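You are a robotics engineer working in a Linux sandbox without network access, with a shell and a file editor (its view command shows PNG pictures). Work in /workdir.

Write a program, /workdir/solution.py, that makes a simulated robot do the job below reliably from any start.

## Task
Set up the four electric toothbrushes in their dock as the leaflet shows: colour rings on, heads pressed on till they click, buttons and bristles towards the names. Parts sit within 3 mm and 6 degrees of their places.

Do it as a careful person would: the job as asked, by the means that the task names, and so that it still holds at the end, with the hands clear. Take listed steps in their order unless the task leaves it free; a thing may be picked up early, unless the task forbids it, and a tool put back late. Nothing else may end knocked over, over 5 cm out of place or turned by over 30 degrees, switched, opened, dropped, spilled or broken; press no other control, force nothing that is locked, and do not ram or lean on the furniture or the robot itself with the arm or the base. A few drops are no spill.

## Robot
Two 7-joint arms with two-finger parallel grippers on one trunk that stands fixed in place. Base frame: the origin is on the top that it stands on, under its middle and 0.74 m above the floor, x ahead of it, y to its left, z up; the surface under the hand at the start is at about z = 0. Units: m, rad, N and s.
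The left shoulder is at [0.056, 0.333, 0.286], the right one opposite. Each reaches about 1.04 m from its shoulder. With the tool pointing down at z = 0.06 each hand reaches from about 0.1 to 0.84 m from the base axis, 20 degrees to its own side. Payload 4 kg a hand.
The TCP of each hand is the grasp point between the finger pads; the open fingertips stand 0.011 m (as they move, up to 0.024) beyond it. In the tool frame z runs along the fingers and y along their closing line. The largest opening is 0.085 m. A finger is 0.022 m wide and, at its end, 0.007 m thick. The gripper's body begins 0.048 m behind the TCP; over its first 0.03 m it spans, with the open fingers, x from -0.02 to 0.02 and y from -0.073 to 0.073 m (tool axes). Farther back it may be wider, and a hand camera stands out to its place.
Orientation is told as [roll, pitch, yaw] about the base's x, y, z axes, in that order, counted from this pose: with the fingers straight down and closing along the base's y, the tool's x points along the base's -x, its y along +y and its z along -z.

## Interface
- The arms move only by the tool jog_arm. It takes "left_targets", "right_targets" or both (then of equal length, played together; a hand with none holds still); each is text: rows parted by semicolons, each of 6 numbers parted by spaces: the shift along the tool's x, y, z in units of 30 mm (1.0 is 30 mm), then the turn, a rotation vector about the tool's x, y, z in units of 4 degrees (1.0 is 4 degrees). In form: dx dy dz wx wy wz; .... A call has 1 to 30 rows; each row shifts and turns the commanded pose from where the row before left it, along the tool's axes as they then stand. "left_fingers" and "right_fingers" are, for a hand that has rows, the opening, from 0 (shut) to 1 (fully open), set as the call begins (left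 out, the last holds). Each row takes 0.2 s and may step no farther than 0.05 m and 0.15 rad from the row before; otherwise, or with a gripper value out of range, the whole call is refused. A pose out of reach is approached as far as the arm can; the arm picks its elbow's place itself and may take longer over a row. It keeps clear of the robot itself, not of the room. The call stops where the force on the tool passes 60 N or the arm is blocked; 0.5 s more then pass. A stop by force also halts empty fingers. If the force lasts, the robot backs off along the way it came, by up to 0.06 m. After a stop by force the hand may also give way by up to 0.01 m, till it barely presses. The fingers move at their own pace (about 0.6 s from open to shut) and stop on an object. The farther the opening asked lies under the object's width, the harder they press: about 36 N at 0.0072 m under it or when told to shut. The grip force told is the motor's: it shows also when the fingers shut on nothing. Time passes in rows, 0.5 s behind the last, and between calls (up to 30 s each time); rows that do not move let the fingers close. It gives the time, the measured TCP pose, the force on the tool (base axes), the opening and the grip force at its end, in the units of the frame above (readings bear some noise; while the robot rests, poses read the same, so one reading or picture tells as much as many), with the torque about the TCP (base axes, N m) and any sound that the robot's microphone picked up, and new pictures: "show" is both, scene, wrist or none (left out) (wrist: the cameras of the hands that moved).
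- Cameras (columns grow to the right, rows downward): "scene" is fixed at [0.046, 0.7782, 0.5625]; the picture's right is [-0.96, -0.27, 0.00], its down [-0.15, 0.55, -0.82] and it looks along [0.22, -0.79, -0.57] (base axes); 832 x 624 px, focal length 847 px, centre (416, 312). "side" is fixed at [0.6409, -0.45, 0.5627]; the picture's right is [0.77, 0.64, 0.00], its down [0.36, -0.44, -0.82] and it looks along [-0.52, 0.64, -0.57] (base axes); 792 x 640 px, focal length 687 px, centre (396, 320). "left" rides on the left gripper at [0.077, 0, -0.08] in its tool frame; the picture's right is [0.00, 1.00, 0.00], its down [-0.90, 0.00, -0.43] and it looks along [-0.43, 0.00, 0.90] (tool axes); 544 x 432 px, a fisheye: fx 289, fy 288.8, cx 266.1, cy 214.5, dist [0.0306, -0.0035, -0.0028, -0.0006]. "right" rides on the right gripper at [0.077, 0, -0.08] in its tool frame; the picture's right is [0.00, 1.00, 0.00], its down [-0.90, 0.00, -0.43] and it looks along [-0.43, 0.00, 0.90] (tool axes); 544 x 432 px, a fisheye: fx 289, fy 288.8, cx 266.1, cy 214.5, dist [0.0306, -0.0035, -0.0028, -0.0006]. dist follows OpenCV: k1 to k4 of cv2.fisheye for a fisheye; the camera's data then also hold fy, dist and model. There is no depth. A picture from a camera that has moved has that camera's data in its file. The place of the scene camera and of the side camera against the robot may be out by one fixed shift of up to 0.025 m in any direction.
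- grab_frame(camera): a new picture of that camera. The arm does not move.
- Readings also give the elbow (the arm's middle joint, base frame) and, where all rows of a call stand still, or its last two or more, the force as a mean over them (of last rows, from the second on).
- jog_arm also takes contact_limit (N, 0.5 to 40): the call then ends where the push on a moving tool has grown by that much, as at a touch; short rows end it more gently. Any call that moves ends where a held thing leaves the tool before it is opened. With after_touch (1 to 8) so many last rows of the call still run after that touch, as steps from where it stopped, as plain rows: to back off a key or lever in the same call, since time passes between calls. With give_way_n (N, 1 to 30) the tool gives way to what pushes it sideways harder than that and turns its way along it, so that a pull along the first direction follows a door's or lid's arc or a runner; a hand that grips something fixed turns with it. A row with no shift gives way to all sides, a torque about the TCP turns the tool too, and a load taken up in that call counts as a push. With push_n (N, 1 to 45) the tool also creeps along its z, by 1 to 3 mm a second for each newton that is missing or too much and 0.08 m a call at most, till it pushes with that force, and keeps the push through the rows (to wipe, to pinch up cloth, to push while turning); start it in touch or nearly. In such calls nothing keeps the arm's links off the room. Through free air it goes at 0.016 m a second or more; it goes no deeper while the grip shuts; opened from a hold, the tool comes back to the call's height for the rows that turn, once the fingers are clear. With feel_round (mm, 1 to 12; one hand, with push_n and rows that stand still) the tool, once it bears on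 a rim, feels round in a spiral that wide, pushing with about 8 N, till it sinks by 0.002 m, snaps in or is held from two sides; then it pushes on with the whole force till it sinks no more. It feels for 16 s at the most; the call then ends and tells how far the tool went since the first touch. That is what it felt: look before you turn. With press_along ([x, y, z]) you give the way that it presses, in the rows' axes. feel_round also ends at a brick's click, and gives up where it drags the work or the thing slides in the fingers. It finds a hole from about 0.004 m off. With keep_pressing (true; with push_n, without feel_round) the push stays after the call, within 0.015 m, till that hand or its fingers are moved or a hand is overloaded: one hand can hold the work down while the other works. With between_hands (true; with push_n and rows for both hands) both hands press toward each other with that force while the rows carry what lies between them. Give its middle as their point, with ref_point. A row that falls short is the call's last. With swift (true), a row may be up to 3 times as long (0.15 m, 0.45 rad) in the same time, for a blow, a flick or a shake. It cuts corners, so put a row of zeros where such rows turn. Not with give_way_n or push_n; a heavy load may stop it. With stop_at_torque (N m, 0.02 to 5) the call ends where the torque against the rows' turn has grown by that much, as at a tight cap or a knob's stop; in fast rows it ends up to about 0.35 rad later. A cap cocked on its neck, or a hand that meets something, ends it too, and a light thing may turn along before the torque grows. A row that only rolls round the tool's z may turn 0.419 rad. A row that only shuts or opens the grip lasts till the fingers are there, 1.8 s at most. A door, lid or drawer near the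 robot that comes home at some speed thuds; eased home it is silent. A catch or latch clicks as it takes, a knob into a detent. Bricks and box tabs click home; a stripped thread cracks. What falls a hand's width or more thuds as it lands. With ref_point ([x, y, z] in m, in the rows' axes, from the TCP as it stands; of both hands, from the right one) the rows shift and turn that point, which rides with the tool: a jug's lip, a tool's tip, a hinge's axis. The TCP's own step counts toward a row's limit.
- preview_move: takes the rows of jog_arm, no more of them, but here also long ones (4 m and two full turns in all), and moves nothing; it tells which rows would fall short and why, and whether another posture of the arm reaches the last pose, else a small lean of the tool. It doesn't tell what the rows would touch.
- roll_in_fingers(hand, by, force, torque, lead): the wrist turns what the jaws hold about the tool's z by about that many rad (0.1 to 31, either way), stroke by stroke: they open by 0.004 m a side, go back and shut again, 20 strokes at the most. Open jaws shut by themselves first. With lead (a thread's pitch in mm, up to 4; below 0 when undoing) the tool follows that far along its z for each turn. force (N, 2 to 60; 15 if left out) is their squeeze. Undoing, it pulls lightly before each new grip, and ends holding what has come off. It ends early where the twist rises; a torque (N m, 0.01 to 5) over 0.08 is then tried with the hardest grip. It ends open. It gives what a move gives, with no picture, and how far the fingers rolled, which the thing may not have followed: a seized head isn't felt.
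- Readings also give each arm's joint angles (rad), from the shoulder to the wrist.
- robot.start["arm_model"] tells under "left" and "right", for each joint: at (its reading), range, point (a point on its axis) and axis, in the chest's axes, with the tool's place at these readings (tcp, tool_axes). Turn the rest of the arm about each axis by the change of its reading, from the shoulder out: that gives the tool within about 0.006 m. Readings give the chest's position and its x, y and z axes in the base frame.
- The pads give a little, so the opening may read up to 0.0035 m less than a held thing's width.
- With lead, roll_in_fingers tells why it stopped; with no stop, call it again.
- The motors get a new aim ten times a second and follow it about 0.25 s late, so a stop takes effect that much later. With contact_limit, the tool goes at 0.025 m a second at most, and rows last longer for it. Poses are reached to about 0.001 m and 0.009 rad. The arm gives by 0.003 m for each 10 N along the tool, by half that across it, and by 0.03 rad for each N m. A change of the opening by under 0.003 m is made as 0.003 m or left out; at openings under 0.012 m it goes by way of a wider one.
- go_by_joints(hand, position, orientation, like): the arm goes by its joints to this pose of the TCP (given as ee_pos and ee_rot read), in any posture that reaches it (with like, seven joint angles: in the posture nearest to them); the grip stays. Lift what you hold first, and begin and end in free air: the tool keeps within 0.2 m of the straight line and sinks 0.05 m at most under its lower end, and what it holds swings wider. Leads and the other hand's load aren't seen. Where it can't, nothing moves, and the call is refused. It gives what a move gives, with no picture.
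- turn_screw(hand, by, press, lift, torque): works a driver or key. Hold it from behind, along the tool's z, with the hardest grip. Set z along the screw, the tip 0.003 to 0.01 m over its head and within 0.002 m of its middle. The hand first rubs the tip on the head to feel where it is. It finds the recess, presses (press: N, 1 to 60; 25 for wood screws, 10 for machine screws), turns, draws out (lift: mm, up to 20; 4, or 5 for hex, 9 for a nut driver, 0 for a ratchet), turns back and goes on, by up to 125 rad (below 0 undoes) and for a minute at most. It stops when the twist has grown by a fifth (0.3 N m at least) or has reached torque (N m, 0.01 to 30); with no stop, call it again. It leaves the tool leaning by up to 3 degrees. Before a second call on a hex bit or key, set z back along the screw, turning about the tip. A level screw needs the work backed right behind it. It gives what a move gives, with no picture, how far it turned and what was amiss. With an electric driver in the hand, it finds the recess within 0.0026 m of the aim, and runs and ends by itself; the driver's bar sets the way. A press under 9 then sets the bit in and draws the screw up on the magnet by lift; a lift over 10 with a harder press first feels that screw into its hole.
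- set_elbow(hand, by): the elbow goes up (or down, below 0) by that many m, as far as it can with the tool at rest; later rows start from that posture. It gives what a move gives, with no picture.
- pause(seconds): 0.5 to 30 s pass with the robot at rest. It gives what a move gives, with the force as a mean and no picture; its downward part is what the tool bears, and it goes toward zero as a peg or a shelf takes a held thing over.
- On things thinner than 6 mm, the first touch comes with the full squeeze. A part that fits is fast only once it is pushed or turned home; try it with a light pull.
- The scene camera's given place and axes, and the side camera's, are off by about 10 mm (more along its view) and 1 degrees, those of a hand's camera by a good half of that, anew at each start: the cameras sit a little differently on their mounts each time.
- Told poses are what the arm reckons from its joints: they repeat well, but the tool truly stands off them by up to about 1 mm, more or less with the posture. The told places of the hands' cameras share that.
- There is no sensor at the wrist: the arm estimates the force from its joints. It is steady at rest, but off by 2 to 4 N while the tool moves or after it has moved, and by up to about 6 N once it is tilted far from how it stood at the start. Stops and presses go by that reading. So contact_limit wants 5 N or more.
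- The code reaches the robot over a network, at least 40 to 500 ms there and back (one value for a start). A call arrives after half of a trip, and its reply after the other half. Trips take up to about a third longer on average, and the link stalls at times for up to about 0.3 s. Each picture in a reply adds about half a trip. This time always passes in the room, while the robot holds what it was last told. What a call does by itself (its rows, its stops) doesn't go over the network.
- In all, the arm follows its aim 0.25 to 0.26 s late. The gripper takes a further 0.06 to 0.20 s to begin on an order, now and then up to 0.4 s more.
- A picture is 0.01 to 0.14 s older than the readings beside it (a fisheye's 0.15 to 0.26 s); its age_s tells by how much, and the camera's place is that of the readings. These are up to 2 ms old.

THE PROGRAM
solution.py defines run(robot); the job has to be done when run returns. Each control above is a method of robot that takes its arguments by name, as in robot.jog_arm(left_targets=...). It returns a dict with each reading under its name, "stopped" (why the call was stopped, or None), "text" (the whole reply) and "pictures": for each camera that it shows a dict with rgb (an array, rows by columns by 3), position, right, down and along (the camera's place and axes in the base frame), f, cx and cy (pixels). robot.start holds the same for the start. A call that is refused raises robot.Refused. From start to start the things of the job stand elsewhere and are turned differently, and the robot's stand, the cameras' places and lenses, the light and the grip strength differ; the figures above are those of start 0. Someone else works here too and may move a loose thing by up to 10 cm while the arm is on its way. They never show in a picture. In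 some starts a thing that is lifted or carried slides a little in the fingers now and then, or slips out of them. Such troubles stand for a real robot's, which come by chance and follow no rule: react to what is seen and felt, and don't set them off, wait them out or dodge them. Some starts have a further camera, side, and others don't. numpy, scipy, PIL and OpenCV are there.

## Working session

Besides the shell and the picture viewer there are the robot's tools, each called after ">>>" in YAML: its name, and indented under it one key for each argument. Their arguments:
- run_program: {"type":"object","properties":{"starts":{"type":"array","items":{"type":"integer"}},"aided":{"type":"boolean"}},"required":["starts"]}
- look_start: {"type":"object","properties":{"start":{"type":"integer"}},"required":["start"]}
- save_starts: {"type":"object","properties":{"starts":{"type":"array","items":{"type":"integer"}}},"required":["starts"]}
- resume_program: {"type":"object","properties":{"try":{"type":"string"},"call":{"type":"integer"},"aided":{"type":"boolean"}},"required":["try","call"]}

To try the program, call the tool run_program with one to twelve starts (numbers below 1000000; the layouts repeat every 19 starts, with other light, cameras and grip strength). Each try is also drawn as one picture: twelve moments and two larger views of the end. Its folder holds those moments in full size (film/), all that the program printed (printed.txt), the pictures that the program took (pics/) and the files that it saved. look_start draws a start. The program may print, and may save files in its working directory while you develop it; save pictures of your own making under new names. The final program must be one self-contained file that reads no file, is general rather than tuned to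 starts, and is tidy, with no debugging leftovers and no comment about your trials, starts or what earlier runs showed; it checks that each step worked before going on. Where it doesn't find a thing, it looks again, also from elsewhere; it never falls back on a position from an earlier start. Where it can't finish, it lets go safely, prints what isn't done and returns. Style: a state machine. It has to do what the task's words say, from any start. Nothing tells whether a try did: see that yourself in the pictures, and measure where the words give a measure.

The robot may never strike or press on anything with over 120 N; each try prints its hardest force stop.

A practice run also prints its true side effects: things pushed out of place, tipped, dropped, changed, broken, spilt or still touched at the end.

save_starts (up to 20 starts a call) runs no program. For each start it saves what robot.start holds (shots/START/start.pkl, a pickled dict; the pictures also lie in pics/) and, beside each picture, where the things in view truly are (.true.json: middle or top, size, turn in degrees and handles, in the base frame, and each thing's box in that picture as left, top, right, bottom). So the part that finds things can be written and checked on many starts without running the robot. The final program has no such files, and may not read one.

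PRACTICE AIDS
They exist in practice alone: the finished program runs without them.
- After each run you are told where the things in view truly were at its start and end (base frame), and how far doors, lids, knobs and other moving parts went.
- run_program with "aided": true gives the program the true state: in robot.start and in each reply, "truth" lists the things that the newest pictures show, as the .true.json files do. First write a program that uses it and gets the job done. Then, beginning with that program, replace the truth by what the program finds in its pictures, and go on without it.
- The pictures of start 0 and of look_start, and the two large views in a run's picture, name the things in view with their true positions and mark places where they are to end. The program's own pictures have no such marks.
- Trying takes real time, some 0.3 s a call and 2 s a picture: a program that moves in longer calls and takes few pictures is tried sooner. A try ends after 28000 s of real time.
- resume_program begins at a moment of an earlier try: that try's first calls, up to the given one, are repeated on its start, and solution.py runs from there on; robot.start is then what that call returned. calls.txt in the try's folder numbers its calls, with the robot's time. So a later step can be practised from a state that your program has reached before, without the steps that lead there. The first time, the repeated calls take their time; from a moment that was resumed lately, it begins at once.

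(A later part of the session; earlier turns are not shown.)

```bash
cd /workdir; cat src/i_job.py
```

```text
# ---------------------------------------------------------------- the job

State = Enum("State", "SURVEY CHOOSE SEARCH INSPECT DRAG GRASP CARRY INSERT PRESS RELEASE TAMP VERIFY RECOVER FINISH END")

MOST_TROUBLES, MOST_TRIES, MOST_LOOKS = 60, 20, 10
TOUCH, HARDEST_PUSH = 7, 48
AIMS = 0.002 * np.array([[0, 0, 0], [1, 0, 0], [-1, 0, 0], [0, 1, 0], [0, -1, 0], [2, 0, 0], [-2, 0, 0], [0, 0, 0]])


def cheapest(plans):
    return min(plans, key=lambda plan: plan.cost)


class Job:
    """The state machine. Each state is the method of that name, which returns the next state.

    SURVEY -> CHOOSE -> GRASP -> CARRY -> INSERT (-> PRESS) -> RELEASE -> CHOOSE ... -> VERIFY -> FINISH.
    CHOOSE also sends for SEARCH (a part is missing), INSPECT (a handle's front is not known), DRAG (a fallen part
    cannot be taken where it is) and TAMP (a head has not clicked). Trouble in any state leads to RECOVER.
    """

    def __init__(self, robot):
        self.hands = [Hand(robot, side) for side in ("left", "right")]
        self.scene = Scene(self.hands)
        self.hand = self.hands[0]
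        self.part = self.plan = None
        self.grip = self.first_grip = None
        self.twist = self.first_width = 0.0
        self.views = []
        self.surveys = self.troubles = self.put_offs = 0

    def run(self):
        state = State.SURVEY
        while state is not State.END:
            try:
                state = self.step(state)
            except Trouble as trouble:
                print(f"Trouble in {state.name}: {trouble}")
                self.troubles += 1
                self.scene.setbacks += 1
                state = State.RECOVER if self.troubles < MOST_TROUBLES else State.FINISH

    def step(self, state):
        return getattr(self, state.name.lower())()

    # ---- moves and looks that the states share

    def go(self, hand, posture):
        """Takes a hand to a posture, with the other arm out of the way."""
        for other in self.hands:
            if other is not hand and not other.resting:
                self.move(other, other.rest)
        self.move(hand, posture)

    def move(self, hand, posture):
        self.hand = hand
        spheres = hand_spheres(hand.opening)
        if self.scene.held:
            spheres = np.concatenate([spheres, self.part.spheres(self.grip)])
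        hand.travel(posture, self.scene.obstacles(hand, resting=False), spheres)

    def see(self, pose=None):
        """A new picture from the working hand, after it has gone to the pose."""
        if pose is None:
            self.hand.look()
        else:
            self.hand.glide(pose, look=True)
        view = self.scene.take(self.hand)
        if self.scene.held:
            self.check_held(view)
        return view

    def see_from_best(self, target, merit, *but):
        """A picture of the target from a place of merit that has not been tried since the last progress, if any."""
        tried = np.array([view.place for view in self.views] + [-UP])

        def fresh_merit(eyes):
            return merit(eyes) - 0.7 * np.exp(-length(eyes[:, None] - tried).min(1) / 0.06)

        vantage = cheapest(Vantage(self.scene, hand, target, fresh_merit, self.scene.cover(*but)) for hand in self.hands)
        if math.isinf(vantage.cost):
            return None
        self.go(vantage.hand, vantage.posture)
        self.hand.open_wide()
        self.views.append(self.see())
        return self.views[-1]

    def all_there(self, view):
        """Tells whether the picture shows the parts where they were; if not, older pictures no longer count."""
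        if self.scene.observe(view):
            return True
        self.views = [view]
        return False

    def holding(self):
        return self.hand.opening > 0.004

    def put_down(self):
        """Lowers what is held, if anything, till it touches, and lets it go there."""
        hand, part = self.hand, self.scene.held
        if part:
            hand.glide(raised(hand.pose, -0.005 - part.lowest(compose(hand.pose, self.grip))), step=0.005, touch=TOUCH)
            hand.fingers(self.plan.opening)
            part.pose, part.lost, self.scene.held = compose(hand.pose, self.grip), True, None
            hand.glide(raised(hand.aim, LEAST_RISE))

    def check_held(self, view):
        """Makes sure that the part is still in the fingers, and measures how far it has slid or swung in them."""
        part = self.part
        if not self.holding():
            raise Trouble(f"the {part.name} has left the fingers")
        position, axes = compose(view.tool, self.first_grip)
        pads = view.tool[0] + (FINGERTIP - part.bite) * view.tool[1][:, 2]
        ahead = unit(np.cross(view.tool[1][:, 1], axes[:, 2]))
        frame = np.stack([ahead, np.cross(axes[:, 2], ahead), axes[:, 2]], -1)
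        sags, play = part.looseness(self.first_width - self.hand.opening)
        spread = (0.001 if self.plan.lying else 0.0003, 0.001, 0.002, *(np.array(play) / 2 + 1e-4))
        sags = np.outer(sags, axes[:, 2])
        if self.plan.lying:
            sags = np.vstack([sags, 0.004 * axes @ self.plan.origin[1][2]])
        swings = [times * angle * axis for angle, axis in zip(play[:2], frame.T) if angle > 0.02
                  for times in (1, -1, 2, -2)]
        best = 0
        for sag in sags:
            for swing in [0 * UP] + swings:
                pose = pads + turn(swing) @ (position - sag - pads), turn(swing) @ axes
                fit = Fit(part.outline, pose, [view], spread, 3, None, frame, pads)
                score = fit.strength * (fit.support > 0.3) / (1 + 20 * length(sag - sags[0]) + 2 * length(swing))
                if score > best:
                    best, self.grip = score, compose(undo(view.tool), fit.pose)
        part.pose = compose(view.tool, self.grip)

    # ---- states: finding things

    def survey(self):
        """Looks round with both hands from high up, and finds all things in those pictures."""
        if self.surveys == 4:
            return State.FINISH
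        shift = (0, 0.15, -0.1, 0.08)[self.surveys]
        self.surveys += 1
        views = []
        for hand in self.hands:
            if hand.pose[0][2] < 0.305:
                hand.glide(raised(hand.pose, 0.31 - hand.pose[0][2]))
            hand.open_wide()
        for hand in sorted(self.hands, key=lambda hand: hand.inward * hand.pose[0][1]):
            side = math.copysign(2.0, hand.joints[6] * hand.chain.signs[6])
            for swing, lean, spins in ((0.3, -0.3, (side, 0, -side)), (1.0, -0.15, (-side, 0, side))):
                for spin in spins:
                    swing_, lean_ = (swing + abs(shift)) * hand.inward, lean + shift
                    posture = hand.chain.signs * (swing_, lean_, 0, 1.62, 0, 1.32 - lean_, spin)
                    if np.abs(posture - hand.joints)[:6].max() < 0.3:
                        views.append(self.see(hand.chain.forward(posture)[:2]))
                    else:
                        self.go(hand, posture)
                        views.append(self.see())
        if self.scene.dock:
            self.scene.follow_slabs(views)
        elif not self.scene.chart(views):
            print("The dock, the holder or the leaflet was not found; looking again.")
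            return State.SURVEY
        spots = self.scene.spots(views)
        for part in self.scene.parts:
            if part.lost:
                self.scene.locate(part, views, spots)
        for handle in self.scene.parts[:4]:
            for view in views:
                if not handle.lost:
                    self.scene.measure(handle, view, 0.003, stays=True)
        return State.CHOOSE

    def search(self):
        """Looks for a missing part, nearest first to where it was last seen, till an aimed look bears out a find."""
        scene, part = self.scene, self.part
        part.tries += 1
        last, leeway = (WORKPLACE, 0.5) if part.pose is None else (part.pose[0] * (1, 1, 0), 0.25)
        promise = scene.table * np.exp(-length(CELLS - last) / leeway)
        ground = CELLS + (scene.ground(CELLS)[..., None] + 0.004) * UP
        suspect = None if part.pose is None else part.middle
        aims = []
        for _ in range(MOST_LOOKS):
            aims.append(CELLS.reshape(-1, 3)[promise.argmax()] + 0.04 * UP if suspect is None else suspect)
            promise *= 1 - 0.8 * np.exp(-length(CELLS - aims[-1] * (1, 1, 0)) / 0.1)
            part.lost, suspect = True, None
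            view = self.see_from_best(aims[-1], lambda eyes: 0)
            if view is None:
                continue
            seen = view.past(Space(scene.cover(), scene.slabs(0))).sees(ground)
            promise *= 1 - 0.8 * seen * ramp(0.55 - length(ground - view.place), 0.2)
            self.all_there(view)
            scene.follow_slabs(self.views)
            sureness = scene.locate(part, self.views, scene.spots(self.views))
            if not part.lost and length(aims - part.middle).min() > 0.03:
                suspect = part.middle
            elif sureness > 0.35:
                break
        if not part.lost:
            return State.CHOOSE
        part.doubted.clear()
        self.views.clear()
        return State.SURVEY

    def inspect(self):
        """Looks at a handle from where its front is likeliest to be, and measures all handles in that picture."""
        scene, handle = self.scene, self.part
        odds = (YAWS == 0) if handle.yaw_doubt < 1 else np.exp(handle.votes / 10)
        fronts = apply(handle.pose[1] @ about_z(YAWS), FRONT)
        target = handle.pose[0] + 0.07 * UP

        def merit(eyes):
            facing = np.maximum(unit(eyes - target) @ fronts.T - 0.1, 0) @ odds / length(eyes - target)
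            return facing / facing.max()

        handle.looks += 1
        view = self.see_from_best(target, merit, handle)
        if view is None:
            return State.CHOOSE
        self.all_there(view)
        if scene.seated(handle):
            scene.measure_dock(view)
        for each in scene.parts[:4]:
            if not each.lost:
                scene.measure(each, view, stays=True)
        return State.CHOOSE

    # ---- states: doing the work

    def choose(self):
        """Decides on the next step: all handles first, then all rings, then all heads."""
        scene = self.scene
        stages = [[part for part in scene.parts[i:i + 4] if not scene.done(part)] for i in (0, 4, 8)]
        todo = next((stage for stage in stages if stage), None)
        if todo is None:
            return State.VERIFY
        for self.part in scene.parts:
            if self.part.lost:
                return State.SEARCH if self.part.tries < MOST_TRIES else State.FINISH
        todo = [part for part in todo if not scene.seated(part)] or todo
        todo = [part for part in todo if part.tries < MOST_TRIES]
        for self.part in todo:
            if isinstance(self.part, Head) and self.part.pressed and scene.seated(self.part):
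                return State.TAMP
            if self.part.worth_a_look:
                return State.INSPECT
        strays = [part for part in scene.strays() if part.tries < MOST_TRIES]
        for parts, way in ((todo, Transfer), (strays, Removal), (strays, Dragging), (todo, Removal), (todo, Dragging)):
            plans = []
            for part in parts:
                if not plans or cheapest(plans).cost > 6.5:
                    plans += [way(scene, hand, part) for hand in self.hands]
            if plans and cheapest(plans).cost < math.inf:
                self.plan = cheapest(plans)
                self.part = self.plan.part
                return State.DRAG if way is Dragging else State.GRASP
        if not todo:
            return State.FINISH
        todo[0].doubt()
        return State.CHOOSE

    def sighted(self, view, doubt):
        """Measures the part that the hand is coming down on; the answer is like that of Scene.measure."""
        if not self.all_there(view):
            raise Trouble("something is not where it was")
        measured = self.scene.measure(self.part, view, doubt)
        if length(self.part.pose[0] - self.plan.origin[0]) > 0.015:
            raise Trouble(f"the {self.part.name} is not where it was")
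        return measured

    def approach(self):
        """Comes down to just above the part, looking on the way; tells the tool's pose at the part."""
        plan, part, hand = self.plan, self.part, self.plan.hand
        part.tries += 1
        self.go(hand, plan.top)
        hand.fingers(plan.opening)
        from_afar = self.sighted(self.see(), 0.01)
        pose = plan.pick()
        if not hand.can_reach(pose):
            raise Trouble(f"the {part.name} is out of reach")
        lead = max(max(a[2], b[2]) + radius for a, b, radius in part.capsules(part.pose)) + 0.042 - pose[0][2]
        from_near = self.sighted(self.see(raised(pose, lead)), 0.004)
        if not (from_afar if from_near is None else from_near):
            part.doubt()
            raise Trouble(f"the {part.name} is not plain to see")
        hand.glide(raised(plan.pick(), lead))
        return plan.pick()

    def drag(self):
        """Draws a fallen part that the fingers cannot get round into the open."""
        plan, part, hand = self.plan, self.part, self.plan.hand
        pose = self.approach()
        touched = hand.glide(raised(pose, -0.008), step=0.0025, touch=TOUCH)
        if not touched or hand.pose[0][2] - pose[0][2] > 0.008:
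            part.doubt()
            raise Trouble(f"the {part.name} was not felt")
        start = hand.pose[0]
        hand.glide((start + plan.stroke - 0.001 * UP, hand.pose[1]), step=0.005, touch=3 * TOUCH)
        part.pose, part.lost = (part.pose[0] + hand.pose[0] - start, part.pose[1]), True
        self.views.clear()
        hand.glide(raised(hand.aim, LEAST_RISE), step=0.015)
        return State.CHOOSE

    def grasp(self):
        """Takes the part and lifts it."""
        scene, plan, part, hand = self.scene, self.plan, self.part, self.plan.hand
        pose = self.approach()
        touched = hand.glide(pose, step=0.005, touch=TOUCH + 2)
        if touched and hand.pose[0][2] - pose[0][2] > 0.004 * plan.lying:
            raise Trouble(f"the hand met something on its way down to the {part.name}")
        self.sighted(self.see(), 0.002)
        pose = plan.pick()
        hand.glide(raised(pose, touched * (hand.pose[0][2] + 0.003 - pose[0][2])), step=0.005)
        hand.fingers(0)
        if not -0.004 < hand.opening - part.width < 0.006:
            part.doubt()
            raise Trouble(f"the fingers missed the {part.name}")
        self.grip = self.first_grip = compose(undo(hand.pose), part.pose)
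        self.first_width, self.put_offs = hand.opening, 0
        scene.held, plan.origin = part, part.pose
        part.gripped()
        way_out = part.pose[1][:, 2] if part.upright else UP
        hand.glide((hand.aim[0] + 0.025 * way_out, hand.aim[1]), step=0.008)
        self.see(raised(hand.aim, plan.rise - 0.025))
        return State.CARRY

    def carry(self):
        """Takes the held part to above its goal."""
        scene, plan, part, hand = self.scene, self.plan, self.part, self.hand
        handle = scene.parts[part.slot]
        tools = compose(plan.end(YAWS), undo(self.grip))
        space = scene.obstacles(hand) if plan.aside else scene.obstacles(hand, handle)
        station = Station(hand, tools, np.isfinite(plan.twists), plan.goal[0][2], space, hand_spheres(plan.opening))
        cost = station.cost + plan.twists + 2 * scene.blind(raised(tools, 0.03), plan.goal[0], handle)
        cost += 0.1 * np.abs(station.top - hand.joints).sum(1) + scene.whim(cost.shape)
        if math.isinf(cost.min()):
            raise Trouble(f"the {part.name} cannot be put down as it is held")
        self.twist = YAWS[cost.argmin()]
        self.go(hand, station.top[cost.argmin()])
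        return State.INSERT

    def seat_pose(self, view):
        """The tool's pose with the held part at its goal, as the picture tells it."""
        scene, plan, part = self.scene, self.plan, self.part
        self.all_there(view)
        if not plan.aside:
            handle = scene.parts[part.slot]
            there = scene.measure_dock(view) is not False and (part is handle or scene.seated(handle))
            if not there or length(scene.goal(part)[0] - plan.goal[0]) > 0.015:
                raise Trouble(f"the place for the {part.name} is not where it was")
            if part is not handle:
                scene.measure_seated(handle, view)
            plan.goal = scene.goal(part)
        return compose(plan.end(self.twist), undo(self.grip))

    def insert(self):
        """Lowers the held part till it touches; if that is too high up, it is lifted and aimed anew.

        A head that lay on the table is only slipped over its shaft, to be taken again squarely.
        """
        plan, part, hand = self.plan, self.part, self.hand
        pose = self.seat_pose(self.see())
        if not hand.can_reach(pose):
            raise Trouble(f"the place for the {part.name} is out of reach")
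        head = isinstance(part, Head) and not plan.aside
        above, snug = part.entry + 0.012, 0.015 if plan.aside else part.snug
        across = pose[1][:, 1]
        for offset in AIMS @ [np.cross(across, UP), across, UP]:
            pose = self.seat_pose(self.see(raised(pose, above)))
            shifted = pose[0] + offset, pose[1]
            hand.glide(raised(shifted, above - 0.004), step=0.005)
            if head and plan.lying:
                arrived = not hand.glide(raised(shifted, 0.013), step=0.0025, touch=TOUCH)
            else:
                slid = length(self.grip[0] - self.first_grip[0])
                arrived = hand.glide(raised(shifted, -0.012 - slid), step=0.0025, touch=TOUCH)
            gap = hand.pose[0][2] - pose[0][2]
            if arrived and gap < snug and self.holding():
                return State.PRESS if head and not plan.lying else State.RELEASE
            hand.glide(raised(hand.aim, above - gap), step=0.01)
        raise Trouble(f"the {part.name} does not go in")

    def press(self):
        """Pushes the head down its shaft until it clicks, or slides in the fingers."""
        hand, head = self.hand, self.part
        foot = compose(hand.pose, self.grip)[0][2]
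        head.pressed = True
        head.home = hand.push_home(hand.pose[0][2] - foot + self.plan.goal[0][2] - 0.003, HARDEST_PUSH)
        return State.RELEASE

    def release(self):
        """Lets go, draws back, and checks that the part stands where it was put."""
        scene, plan, part, hand = self.scene, self.plan, self.part, self.hand
        position, axes = plan.end(self.twist)
        held = compose(hand.pose, self.grip)
        if not plan.lying:
            axes = about_z(yaw_of(held[1]))
        if isinstance(part, Head) and not part.home:
            position = position + np.clip(held[0][2] - position[2], 0.005, 0.015) * UP
        hand.fingers(plan.opening)
        scene.held = None
        if plan.lying:
            part.settle((position, axes))
        else:
            part.released((position, axes))
        part.lost = plan.aside or plan.lying and isinstance(part, Head)
        scene.setbacks *= plan.aside
        self.views.clear()
        hand.glide(raised(hand.aim, 0.02), step=0.01)
        self.all_there(self.see(raised(hand.aim, LEAST_RISE - 0.02)))
        return State.CHOOSE

    def tamp(self):
        """Presses a head home that has not clicked, with the shut fingers on its top."""
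        scene, head = self.scene, self.part
        head.tries += 1
        plan = cheapest(Tamping(scene, hand, head) for hand in self.hands)
        if math.isinf(plan.cost):
            raise Trouble(f"the {head.name} is out of reach")
        hand = plan.hand
        self.go(hand, plan.top)
        view = self.see()
        if not self.all_there(view):
            raise Trouble("something is not where it was")
        scene.measure_dock(view)
        pose = compose(scene.goal(head), plan.grip)
        hand.fingers(0)
        hand.glide(raised(pose, 0.03))
        if not hand.glide(raised(pose, -0.005), step=0.0025, touch=TOUCH):
            head.lost = True
            raise Trouble(f"the {head.name} was not felt")
        head.home = hand.push_home(pose[0][2] - 0.005, HARDEST_PUSH) or hand.pose[0][2] - pose[0][2] < 0.002
        hand.glide(raised(pose, 0.06))
        return State.CHOOSE

    def verify(self):
        """Looks at the finished dock from its front."""
        scene = self.scene
        target, front = scene.dock[0] + 0.14 * UP, scene.dock[1] @ FRONT
        view = self.see_from_best(target, lambda eyes: unit((eyes - target) * (1, 1, 0)) @ front, *scene.parts)
        if view is None:
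            return State.FINISH
        for handle in scene.parts[:4]:
            handle.lost = scene.measure(handle, view, 0.003, stays=True) is False
        self.all_there(view)
        return State.CHOOSE if any(part.lost for part in scene.parts) else State.FINISH

    # ---- states: when things go wrong, and the end

    def recover(self):
        """Takes stock of the fingers, rises clear, and sets aside a part that is still held."""
        scene, part, hand = self.scene, self.part, self.hand
        hand.wait()
        self.views.clear()
        if scene.held and not self.holding():
            below = compose(hand.pose, self.grip)[0] * (1, 1, 0), np.eye(3)
            over_seat = length((below[0] - scene.goal(part)[0])[:2]) < 0.02
            part.pose, part.lost, scene.held = scene.goal(part) if over_seat else below, True, None
        if not scene.held and part and hand.opening < part.opening - 0.004:
            hand.fingers(part.opening)
        lowest = compose(hand.pose, self.grip)[0][2] if scene.held else hand.pose[0][2] - FINGERTIP
        if lowest < CRUISE + 0.06:
            hand.glide(raised(hand.pose, np.clip(CRUISE - lowest, 0.06, LEAST_RISE + 0.03)), step=0.015)
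        if scene.held and self.put_offs < 4:
            self.put_offs += 1
            self.plan.set_aside(scene)
            return State.CARRY
        self.put_down()
        return State.CHOOSE if scene.dock else State.SURVEY

    def finish(self):
        """Sets down what is still held, puts the arms to rest, and tells what is not done."""
        scene, hand = self.scene, self.hand
        try:
            self.put_down()
            self.go(hand, hand.rest)
        except Trouble as trouble:
            print(f"The arms are not at rest: {trouble}")
        undone = [part.name for part in scene.parts if not scene.done(part)]
        print("Not done: " + ", ".join(undone) if undone else "All four toothbrushes are set up.")
        return State.END


def run(robot):
    Job(robot).run()
```

```bash
cd /workdir; cat src/h_scene.py
```

```text
# ---------------------------------------------------------------- the scene

def camera_mast():
    mast = Space()
    mast.add_capsule((0, 0, 0.09), (-0.17, 0, 0.8), 0.018)
    mast.add_capsule((0, 0, 0.01), (0, 0, 0.02), 0.045)
    mast.add_box((-0.0175, 0, 0.075), np.eye(3), (0.0925, 0.03, 0.025))
    return mast


class Scene:
    """What is known of the table and the things on it."""

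    def __init__(self, hands):
        self.hands = hands
        self.parts = [kind(slot) for kind in (Handle, Ring, Head) for slot in range(4)]
        self.held = None
        self.setbacks = 0
        self.dock = self.holder = self.table = None
        self.screens = camera_mast()
        self.room = Space()
        self.room.add_box((0.6, 0, 0), np.eye(3), (0.45, 1, 0.27))
        self.room.add_box((0.9, 0, 0), np.eye(3), (0.33, 1, 0.55))

    # ---- solid things

    def slabs(self, lowered=0.004):
        """The dock and the holder, a little lower than they are, so that the fingertips may come down to them."""
        space = Space()
        if self.dock:
            space.add_box(*self.dock, (*DOCK_HALF, DOCK_TOP - lowered))
            space.add_box(*self.holder, (*HOLDER_HALF, HOLDER_TOP - lowered))
            for socket in SOCKETS:
                for half in ((0.018, 0.007), (0.007, 0.018), (0.014, 0.014)):
                    space.add_box(*compose(self.dock, (socket, np.eye(3))), (*half, RIM_TOP - DOCK_TOP))
            for peg in compose(self.holder, (PEGS, np.eye(3)))[0]:
                space.add_capsule(peg, peg + 0.014 * UP, 0.003)
        return space

    def others(self, *but):
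        """The parts that stand about, but for the given ones."""
        return Space(*(part.solid(part.pose) for part in self.parts if not part.lost and part not in (self.held, *but)))

    def cover(self, *but):
        """The parts, held or not, that may hide the given ones."""
        return Space(*(part.solid(part.pose) for part in self.parts if not part.lost and part not in but))

    def obstacles(self, hand, *but, resting=True):
        """All that the hand has to keep clear of, with the other arm at rest or as it stands.

        A lost part may have fallen into its seat. The hands do not go round behind the mast.
        """
        space = Space(self.screens, self.room, self.slabs(), self.others(*but))
        space.add_box((-0.6, 0, 0), np.eye(3), (0.45, 0.15, 1.5))
        for part in self.parts:
            if part.lost and self.dock:
                seat = compose(self.dock, (SOCKETS[part.slot] + (part.seat + max(part.perches)) * UP, np.eye(3)))
                space = Space(space, part.solid(seat))
        other, = (each for each in self.hands if each is not hand)
        for start, end, radius in other.chain.links(other.rest if resting and not other.resting else other.joints):
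            space.add_capsule(start, end, radius + 0.02 * (start[2] > 0.1))
        return space

    def columns(self):
        space = Space(self.screens)
        for hand in self.hands:
            space.add_capsule(*hand.chain.links(hand.rest)[0])
        return space

    # ---- taking in pictures

    def take(self, hand):
        """The hand's newest picture, with a note of what stood in its way."""
        view = hand.view
        view.arms = Space()
        for each in self.hands:
            for link in each.chain.links(each.joints)[:4 if each is hand else 6]:
                view.arms.add_capsule(*link)
        view.screen(Space(view.arms, self.screens))
        return view

    def chart(self, views):
        """Finds the furniture, and how the cameras sit on the hands; tells whether all was found."""
        for hand in self.hands:
            sight_fingers([view for view in views if view.hand is hand])
        dock = find_dock(views, None, calibrating=True)
        leaflet, holder = find_leaflet(views, None), find_holder(views, None)
        if not (dock and leaflet and holder):
            return False
        self.dock, self.holder = dock, holder
        slope = np.array([0, LEAFLET_DEPTH, LEAFLET_TOP])
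        tilt = turn((math.atan2(LEAFLET_TOP, LEAFLET_DEPTH), 0, 0))
        self.screens = camera_mast()
        self.screens.add_box(*compose(leaflet, (slope / 2 - 0.004 * tilt[:, 2], tilt)),
                             (LEAFLET_HALF, length(slope) / 2, 0.004))
        self.screens.add_box(*compose(leaflet, (-0.1 * FRONT, np.eye(3))), (LEAFLET_HALF, 0.1, 0.004))
        for view in views:
            view.screen(Space(view.arms, self.screens))
        self._chart_room(views, leaflet)
        return True

    def _chart_room(self, views, leaflet):
        """Notes the table, the wall behind it, and whatever else covers much of it, which is taken to be tall."""
        share, count = top_view(views, "table", 0.0)
        bare = largest_patch((share * count > 0.8) & (share > 0.3))
        way, far = find_wall(bare, leaflet)
        across, behind, _ = np.moveaxis((CELLS - leaflet[0]) @ leaflet[1], -1, 0)
        tall = ~bare & (CELLS @ way > far - 0.35) & (Space(self.columns(), self.slabs()).distance(CELLS) > 0.06)
        tall &= (np.abs(across) > LEAFLET_HALF + 0.12) | (behind > 0.3)
        tall = cv2.morphologyEx(tall.astype(np.uint8), cv2.MORPH_OPEN, disc(0.035)) > 0
        gap = ndimage.distance_transform_edt(~tall) * CELL - 0.025
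        reach = np.min([length(CELLS - hand.chain.foot) for hand in self.hands], 0)
        self.table = hull_of(bare) & (CELLS @ way < far - 0.02) & ~tall & (reach < 0.8)
        self.room = Space()
        self.room.fields = [lambda points: far - 0.01 - points @ way,
                            lambda points: np.maximum(gap[cell_of(points)], points[:, 2] - 0.55)]

    def ground(self, points):
        """The height of the table, the holder, the dock or a socket's rim under each point."""
        height = np.zeros(points.shape[:-1])
        blocks = [(self.holder, HOLDER_HALF, 0.018, HOLDER_TOP), (self.dock, DOCK_HALF, 0.027, DOCK_TOP)]
        blocks += [(compose(self.dock, (socket, np.eye(3))), (0.0186, 0.0186), 0.0186, RIM_TOP) for socket in SOCKETS]
        for (position, axes), half, corner, top in blocks:
            beyond = np.abs((points - position) @ axes[:, :2]) - half + corner
            height[length(np.maximum(beyond, 0)) < corner] = top
        return height

    def laid(self, part, middles, yaws):
        """The poses in which the part lies on its two highest supports, with its middle over each point."""
        ways = about_z(yaws)[..., 0]
        steps = np.append(np.linspace(-1, -0.1, 6) * part.balance, np.linspace(0.1, 1, 6) * (part.span - part.balance))
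        radii = np.interp(steps + part.balance, np.array(part.bulk)[:, :2].ravel(), np.repeat(np.array(part.bulk)[:, 2], 2))
        lift = self.ground(middles[:, None] + steps[:, None] * ways[:, None]) + radii
        behind, ahead = grid(np.arange(6), np.arange(6, 12)).T
        slope = (lift[:, ahead] - lift[:, behind]) / (steps[ahead] - steps[behind])
        height = lift[:, behind] - slope * steps[behind]
        best = np.arange(len(ways)), (height - 1e-3 * np.abs(slope)).argmax(1)
        axes = frame_along(unit(ways + np.outer(slope[best].clip(-0.5, 0.5), UP)))
        return np.column_stack([middles[:, :2], height[best]]) - part.balance * axes[..., 2], axes

    def spots(self, views):
        """The places on the table, the dock and the holder where something may be."""
        share, count = top_view(views, "table", 0.0)
        odd = cv2.dilate(((share < 0.55) & (count > 0)).astype(np.uint8), disc(0.005)) > 0
        spots = CELLS[odd & self.table]
        spots = spots[np.minimum(self.columns().distance(spots), self.columns().distance(spots + 0.04 * UP)) > 0.005]
        return spots + np.outer(self.ground(spots), UP)

    def locate(self, part, views, spots):
        """Looks for a lost part in the seats made for it, on the table, on the dock and on the holder.

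        Tells how sure the find is, from 0 to 1.
        """
        last, fallen = part.pose, part.pose is not None or part.tries > 1
        seen = [view.past(self.cover(part, self.parts[part.slot])) for view in views]
        found = [(0, None)]
        for poses in self._seats(part, fallen):
            found += self._candidates(part, seen, *poses, alone=False)
        for odds, seen, poses in self._haunts(part, views, spots, fallen):
            if max(sureness for sureness, _ in found) > (0.6 if fallen else 0.45):
                break
            found += [(odds * sureness, pose) for sureness, pose in self._candidates(part, seen, *poses)]
        sureness, pose = max(found, key=lambda candidate: candidate[0])
        if sureness > 0.12:
            part.settle(pose)
            part.views = views[-3:]
        else:
            part.pose, part.lost = last, True
        return sureness

    def _seats(self, part, fallen):
        """Sets of poses that the part may have on a peg, in a socket or on its handle, where it may also lean."""
        handle, seats = self.parts[part.slot], []
        if isinstance(part, Head):
            seats += [every(compose(self.holder, (PEGS, np.eye(3)))[0], self.holder[1] @ about_z([0, math.pi]))]
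        if fallen and (part is handle or not handle.lost):
            places, axes = compose(self.dock, (SOCKETS, np.eye(3))) if part is handle else compose(
                handle.pose, (on_axis(*part.perches) + part.seat * UP, np.eye(3)))
            stances = axes @ about_z(part.rolls)
            seats += [every(places, stances), every(places, np.concatenate(turn(0.17 * circle(12))[:, None] @ stances))]
        return seats

    def _haunts(self, part, views, spots, fallen):
        """Where else the part may be: the odds, the pictures as they count there, and the poses."""
        dots = Space()
        for dot in compose(self.dock, (DOTS, np.eye(3)))[0]:
            dots.add_capsule(dot, dot + 0.001 * UP, 0.005)
        on_table, on_slab, lying = part.odds
        for odds, level, cover in ((on_table, spots[:, 2] == 0, self.slabs(0.001)), (on_slab, spots[:, 2] > 0, dots)):
            seen = [view.past(Space(self.cover(part), cover)) for view in views]
            yield odds, seen, every(spots[level], about_z(part.rolls))
        if fallen:
            seen = [view.past(Space(self.cover(part), dots, self.slabs(0.008))) for view in views]
            positions, axes = self.laid(part, *every(spots, np.radians(np.arange(0, 180, 10))))
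            colours, table = part.lying_probes
            ends = positions[:, None] + table[[0, 2], :3] @ inverse(axes)
            like = sum(likeness(view.tints(ends), colours[0]) * view.sees(ends) for view in seen).max(1)
            yield lying, seen, (positions[like > 0.4], axes[like > 0.4])

    def _candidates(self, part, views, positions, axes, alone=True):
        """The likeliest of the poses, refined, each with how sure it is (0 to 1)."""
        def score(positions, axes):
            total, shown = part.resemblance(views, positions, axes, upright, alone=alone)
            return total / (shown + 0.15 * len(views) + 0.1)

        if not len(positions):
            return []
        upright, middles = axes[0, 2, 2] > 0.9, positions + part.balance * axes[..., 2]
        trust = 0.6 ** sum(length(middles - place) < 0.03 for place in part.doubted) * np.ones(len(middles))
        scores = trust * np.concatenate([score(positions[i:i + 5000], axes[i:i + 5000])
                                         for i in range(0, len(positions), 5000)])
        nearby = grid(*[np.arange(-2, 3) * CELL / 4] * 2, [0.0]) * alone
        found = []
        while len(found) < 6 and scores.max() > max([0.08] + [1.2 * sureness for sureness, _ in found]):
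            best = scores.argmax()
            finer = score(positions[best] + nearby, axes[best])
            part.settle((positions[best] + nearby[finer > 0.95 * finer.max()].mean(0), axes[best]))
            fit = self.fit(part, views, 0.006)
            found.append((trust[best] * finer.max() * fit.support, fit.pose))
            scores[length((middles - middles[best])[:, :2]) < 0.025] = 0
        return found

    def fit(self, part, views, doubt):
        """The part's pose where it rests, as the pictures' edges tell it."""
        reach = np.clip(250 * doubt / min(length(view.place - part.middle) for view in views), 2, 10)
        cover = Space(self.cover(part), self.columns())
        if not part.upright:
            return self._fit_lying(part, views, doubt, reach, cover)
        if isinstance(part, Head) and part.pose[0][2] > SHOULDER:
            return self._fit_perched(part, views, reach, cover)
        lean = 0.003 if part.plumb else 0.05
        spread = doubt, doubt, 0.0005, lean, lean, part.roll_doubt
        fits = []
        for shift in (0 * UP, *(doubt * circle(6))):
            pose = part.pose[0] + shift, part.pose[1]
            fits.append(Fit(part.outline, pose, views, spread, reach, cover, pivot=part.middle + shift))
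            if fits[0].support > 0.55:
                break
        return max(fits, key=lambda fit: fit.strength * (1.15 if fit is fits[0] else 1))

    def _fit_perched(self, head, views, reach, cover):
        """Tries a head that is on its shaft leaning every way."""
        position = np.append(self.goal(head)[0][:2], head.pose[0][2])
        leans = turn(np.concatenate([[0 * UP], 0.07 * circle(6), 0.15 * circle(12)]))
        spread = 0.0007, 0.0007, 0.002, 0.03, 0.03, head.roll_doubt
        return max((Fit(head.outline, (position, axes), views, spread, min(reach, 4), cover)
                    for axes in (head.pose[1], *leans @ about_z(yaw_of(head.pose[1])))), key=head.merit)

    def _fit_lying(self, part, views, doubt, reach, cover):
        """Tries a lying part either way round, slid along and rolled.

        Pictures from several sides may also tell that it leans on something other than the dock or the holder.
        """
        def attempt(pose, rise):
            spread = doubt, rise, doubt, rise / part.balance, 0.03 + 0.4 * doubt / part.balance, part.roll_doubt
            return Fit(part.outline, pose, views, spread, reach, cover, frame_along(pose[1][:, 2]),
                       pose[0] + part.balance * pose[1][:, 2])

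        way = part.pose[1][:, 2]
        slides, flips = grid(np.array([0, -0.08, 0.08]) * part.span, [0, math.pi]).T
        positions, frames = self.laid(part, part.middle + np.outer(slides, way), math.atan2(way[1], way[0]) + flips)
        rises = 0.001 + 0.15 * np.abs(positions[:, 2] + part.balance * frames[:, 2, 2] - part.radius)
        best = max((attempt((position, axes @ about_z(roll)), rise) for position, axes, rise in zip(positions, frames, rises)
                    for roll in part.rolls[::3]), key=part.merit)
        if len(views) > 1:
            free = max((attempt(pose, 0.008) for pose in (part.pose, best.pose)), key=part.merit)
            if part.merit(free) > 1.2 * part.merit(best) and part.lowest(free.pose) > -0.002:
                return free
        return best

    def measure(self, part, view, doubt=0.006, stays=False):
        """Refines the part's pose, or with stays only its turn; tells whether the picture bore the part out.

        The answer is None where the picture shows too little of it to tell.
        """
        views = [view] if part.upright else part.views[-2:] + [view]
        fit = self.fit(part, views, doubt)
        newest = fit.agrees[len(fit.agrees) - len(fit.edges[-1].points):]
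        if newest.sum() < max(20, 0.35 * len(newest)):
            return False if len(newest) > 40 else None
        part.views = views
        if not stays:
            part.pose = fit.pose
        if isinstance(part, Handle) and part.upright:
            part.read_front(view, fit.pose[0], self.cover(part))
        elif isinstance(part, Head) and part.upright:
            part.roll_doubt = max(fit.doubt[5], 0.06)
        return True

    def measure_dock(self, view):
        """Refines the dock's pose on one picture, or finds it anew; the answer is like that of measure."""
        fit = Fit(lambda eye: np.concatenate([dock_outline(eye), dock_body_outline(eye)]), self.dock, [view],
                  (0.004, 0.004, 0.0003, 0.001, 0.001, 0.02), 5, self.cover())
        dock = fit.pose if fit.support > 0.35 and fit.count > 20 else find_dock([view], self.cover())
        self._move_dock(dock or self.dock)
        return True if dock else False if fit.shown > 90 else None

    def _move_dock(self, dock):
        """Notes the dock's new pose; what is seated in it goes along."""
        motion = compose(dock, undo(self.dock))
        for part in [part for part in self.parts if self.seated(part) and part is not self.held]:
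            part.pose = compose(motion, part.pose)
        self.dock = dock

    def measure_seated(self, handle, view):
        """Refines where a handle stands within the little play that its socket leaves it."""
        socket = self.goal(handle)[0]
        handle.pose = Fit(handle_outline, (socket, about_z(yaw_of(handle.pose[1]))), [view],
                          (0.0007, 0.0007, 0.0003, 0.002, 0.002, 1e-4), 2.5, self.cover(handle)).pose

    def follow_slabs(self, views):
        """Finds the dock and the holder anew if the pictures show that they are not where they were."""
        if self._gone(dock_outline, self.dock, views):
            self._move_dock(find_dock(views, self.cover()) or self.dock)
        if self._gone(holder_outline, self.holder, views):
            self.holder = find_holder(views, self.cover()) or self.holder

    def _gone(self, outline, pose, views):
        fit = Fit(outline, pose, views, FLAT, 3, self.cover())
        return fit.support < 0.35 and fit.shown > 30

    def observe(self, view):
        """Marks the parts as lost that the picture should show but does not; tells whether all are there."""
        missing = [part for part in self.parts if not part.lost and part is not self.held and self._absent(part, view)]
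        for part in missing:
            part.lost = True
        return not missing

    def _absent(self, part, view):
        """Whether the part's place is in plain view without its colours; glare may bleach those, so edges count too."""
        if length(part.pose[0] - view.place) > 0.45:
            return False
        if isinstance(part, Handle) and self.seated(part) and self._askew(part, view):
            return True
        cover = self.cover(part, self.parts[part.slot]) if self.seated(part) else self.cover(part)
        positions = part.pose[0] + grid([-0.003, 0, 0.003], [-0.003, 0, 0.003], [0])
        total, shown = part.resemblance([view], positions, part.pose[1], part.upright, cover, alone=False)
        if shown.min() < 0.7 or (total / shown).max() > 0.12:
            return False
        return isinstance(part, Ring) or self.fit(part, [view], 0.006).support < 0.5

    def _askew(self, handle, view):
        """Whether a handle that is taken to stand plumb in its socket is seen to lean in it."""
        def fit(lean):
            spread = (0.001,) * 3 + (0.003 + length(lean) / 4,) * 2 + (1e-4,)
            return Fit(handle_outline, (handle.pose[0], turn(lean) @ handle.pose[1]), [view], spread, 5, cover)

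        cover = Space(self.cover(*self.parts[handle.slot::4]), self.columns())
        plumb = fit(0 * UP)
        if plumb.support > 0.45 or plumb.shown < 60:
            return False
        best = max(map(fit, 0.17 * circle(12)), key=lambda each: each.strength)
        return best.support > 0.45 and best.strength > 1.5 * plumb.strength and best.pose[1][2, 2] < 0.995

    # ---- goals

    def whim(self, shape):
        """Random costs that grow with the setbacks since the last progress, so that no failed plan is kept to."""
        return min(self.setbacks, 3) * RANDOM.uniform(size=shape)

    def goal(self, part):
        """Where the part belongs: rings and heads go by their handle as it stands."""
        socket = compose(self.dock, (SOCKETS[part.slot], np.eye(3)))
        if not part.seat:
            return socket
        handle = self.parts[part.slot].pose
        top = handle[0] + part.seat * handle[1][:, 2]
        return np.append(top[:2], socket[0][2] + part.seat), socket[1]

    def seated(self, part):
        if part.lost or not part.plumb:
            return False
        miss = part.pose[0] - self.goal(part)[0]
        return length(miss[:2]) < 0.009 and abs(miss[2]) < part.snug

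    def twist(self, part):
        return abs(wrap(yaw_of(part.pose[1]) - yaw_of(self.dock[1]))) if part.twists.any() else 0.0

    def done(self, part):
        if not self.seated(part):
            return False
        if isinstance(part, Handle):
            square = not part.worth_a_look and part.yaw_doubt < 1 and self.twist(part) < math.radians(3.5)
            return square or self.seated(self.parts[4 + part.slot])
        return isinstance(part, Ring) or part.home

    def blocked(self, part):
        """Whether another part is in the way down to the part's goal."""
        others = self.others(*self.parts[part.slot::4])
        column = self.goal(part)[0] + on_axis(*np.arange(0.005, 0.2, 0.005))
        return bool(others.capsules) and others.distance(column).min() < part.radius

    def strays(self):
        """The parts that are on the dock but not in their seats."""
        return [part for part in self.parts if not self.seated(part) and part.pose[0][2] < SHOULDER / 2
                and self.ground(np.array(part.capsules(part.pose)[0][:2])).max() >= DOCK_TOP]

    def free_spot(self):
        """A clear place on the table, handy for both arms."""
        spots = CELLS[self.table][::5]
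        clear = Space(self.columns(), self.room, self.slabs(), self.others()).distance(spots + 0.05 * UP)
        cost = length(spots - WORKPLACE) - 5 * np.minimum(clear, 0.12) + 0.03 * self.whim(len(spots))
        return spots[cost.argmin()], np.eye(3)

    def blind(self, tools, target, *but):
        """Whether the camera of a hand at each of the tool poses fails to see the target."""
        eyes, axes = compose(tools, (CAMERA_PLACE, CAMERA_AXES))
        across, down, ahead = np.moveaxis(apply(inverse(axes), target - eyes), -1, 0)
        hidden = Space(self.columns(), self.others(*but)).hides(target, eyes.reshape(-1, 3)).reshape(down.shape)
        return hidden | (np.abs(down + 0.1 * ahead) > 0.7 * ahead) | (np.abs(across) > ahead)


# ---------------------------------------------------------------- planning

class Station:
    """Tool poses at which a hand is to work: for each its cost, its rise, and the posture at the top of that."""

    def __init__(self, hand, poses, wanted, foot, space, spheres):
        self.cost, self.rise = np.full(wanted.shape, np.inf), np.zeros(wanted.shape)
        self.top = np.zeros(wanted.shape + (7,))
        for rise, extra in ((max(CRUISE - foot, LEAST_RISE), 0), (LEAST_RISE, 2)):
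            open_ = wanted & np.isinf(self.cost)
            if open_.any() and not (extra and rise == self.rise.max()):
                cost, self.top[open_] = hand.chain.stations(poses[0][open_], poses[1][open_], rise, space, spheres)
                self.cost[open_], self.rise[open_] = cost + extra, rise


class Reach:
    """The ways for a hand to come down on a part; a grip is the tool's pose in the part's frame."""

    def __init__(self, scene, hand, part, opening, grips, costs):
        self.hand, self.part, self.opening, self.grips = hand, part, opening, grips
        self.origin, self.lying = part.pose, not part.upright
        self.tools, self.spheres = compose(part.pose, grips), hand_spheres(opening)
        self.station = Station(hand, self.tools, np.isfinite(costs), part.pose[0][2], scene.obstacles(hand, part),
                               self.spheres)
        self.costs = costs + self.station.cost + 2 * scene.blind(raised(self.tools, 0.05), part.middle, part)
        self.costs += hand.resting + scene.whim(costs.shape)

    def adopt(self, costs):
        """Decides on the cheapest of the grips."""
        best = np.unravel_index(costs.argmin(), costs.shape)
        self.cost, self.grip = costs[best], (self.grips[0][best], self.grips[1][best])
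        self.top, self.rise = self.station.top[best], self.station.rise[best]
        return best

    def pick(self):
        """The tool's pose at the part as it is now seen; how a lying part is rolled makes no difference."""
        position, axes = self.part.pose
        return compose((position, axes @ about_z(-self.lying * yaw_of(self.origin[1].T @ axes))), self.grip)


class Transfer(Reach):
    """The best way for a hand to take a part and bring it to its goal, turned by one of the allowed twists."""

    def __init__(self, scene, hand, part, aside=False):
        super().__init__(scene, hand, part, part.opening if part.upright else max(part.opening, 0.032), *part.grips(aside))
        self.aside, self.goal = False, scene.goal(part)
        self.twists = np.zeros(len(YAWS)) if self.lying or part.yaw_doubt > 1 else part.twists
        costs = self.costs
        if aside:
            self.set_aside(scene)
        else:
            handle, steps = scene.parts[part.slot], np.arange(len(YAWS))
            costs = costs[:, None] + self.twists[steps - steps[:, None]][..., None]
            tools = compose(self.goal, self.grips)
            wanted = np.isfinite(costs).any(0) & (not scene.blocked(part))
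            place = Station(hand, tools, wanted, self.goal[0][2], scene.obstacles(hand, part, handle), self.spheres)
            costs = (costs + place.cost + 2 * scene.blind(raised(tools, 0.03), self.goal[0], part, handle)).min(1)
        self.adopt(costs)

    def set_aside(self, scene):
        self.aside, self.goal, self.twists = True, scene.free_spot(), np.zeros(len(YAWS))

    def end(self, twist):
        """The part's pose at the goal; one that is set aside stands or lies there as it did where it was taken."""
        pose = self.goal[0], self.goal[1] @ about_z(twist)
        if not (self.aside and self.lying):
            return pose
        axes = self.origin[1]
        foot = -self.part.balance * axes[:, 2] * (1, 1, 0) - self.part.lowest((np.zeros(3), axes)) * UP
        return compose(pose, (foot, axes))


class Removal(Transfer):
    """The best way for a hand to take a part anyhow and set it aside."""

    def __init__(self, scene, hand, part):
        super().__init__(scene, hand, part, aside=True)


class Dragging(Reach):
    """The best way for a hand to draw a part into the open, with its shut fingers on the part's top."""

    def __init__(self, scene, hand, part):
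        super().__init__(scene, hand, part, 0.0, *part.touches())
        strokes = np.concatenate([far * circle(16) for far in (0.025, 0.05, 0.08)])
        ways = np.linspace(0, 1, 9)[:, None, None] * strokes
        space = scene.obstacles(hand, part)
        body = part.spheres(part.pose)
        gaps = Space(space, scene.columns()).distance(body[:, :3] + ways[..., None, :]) - body[:, 3] + 0.004
        ends = part.middle + strokes
        free = (gaps > np.minimum(gaps[0], 0) - 0.003).all((0, 2)) & scene.table[cell_of(ends)]
        worth = 2 * np.exp(-gaps[-1].min(1) / 0.03) + 8 * np.exp(-gaps[-1] / 0.04).mean(1) + 5 * length(ends - WORKPLACE)
        costs = np.full((len(self.costs), len(strokes)), np.inf)
        for i in np.flatnonzero(np.isfinite(self.costs)):
            room = space.hand_room(self.tools[0][i] + ways[2::2], self.tools[1][i], self.spheres).min(0)
            costs[i] = np.where(free & (room > 0), self.costs[i] + worth + scene.whim(len(strokes)), np.inf)
        self.stroke = strokes[costs[self.adopt(costs.min(1))].argmin()]


class Vantage:
    """The best posture for a hand's camera to see a point from; merit rates the eye's places from 0 to 1."""

    def __init__(self, scene, hand, target, merit, cover):
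        self.hand = hand
        yaw, away, height, pitch = grid(YAWS, (0.11, 0.17, 0.23, 0.38), (0.33, 0.38, 0.46), (-0.3, 0, 0.3)).T
        axes = tool_axes(yaw, pitch)
        eyes = target * (1, 1, 0) - away[:, None] * about_z(yaw)[..., 0] + height[:, None] * UP
        cost, postures = hand.chain.stations(eyes - axes @ CAMERA_PLACE, axes, 0.0, scene.obstacles(hand),
                                             hand_spheres(OPEN))
        askew = length(unit(target - eyes) - axes @ CAMERA_AXES[:, 2])
        cost += 8 * height + 4 * (away > 0.3) + 2 * (eyes[:, 0] < 0.05) + 6 * askew ** 2 - 7 * merit(eyes)
        cost += 8 * Space(cover, scene.columns()).hides(target, eyes)
        cost += 0.1 * np.abs(postures - hand.joints).sum(1) + hand.resting + 0.5 * scene.whim(cost.shape)
        self.cost, self.posture = cost.min(), postures[cost.argmin()]


class Tamping:
    """The best way for a hand to push on the top of a head with its shut fingers."""

    def __init__(self, scene, hand, head):
        self.hand, self.part = hand, head
        yaw, pitch = grid(YAWS, STEEP_PITCHES[:5] / 1.5).T
        axes = tool_axes(yaw, pitch)
        grips = HEAD_LENGTH * UP - FINGERTIP * axes[..., 2], axes
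        station = Station(hand, compose(scene.goal(head), grips), np.full(len(yaw), True), CRUISE,
                          scene.obstacles(hand, head), hand_spheres(0))
        cost = station.cost + 8 * np.abs(pitch) + hand.resting + scene.whim(pitch.shape)
        best = cost.argmin()
        self.cost, self.top, self.grip = cost[best], station.top[best], (grips[0][best], axes[best])
```

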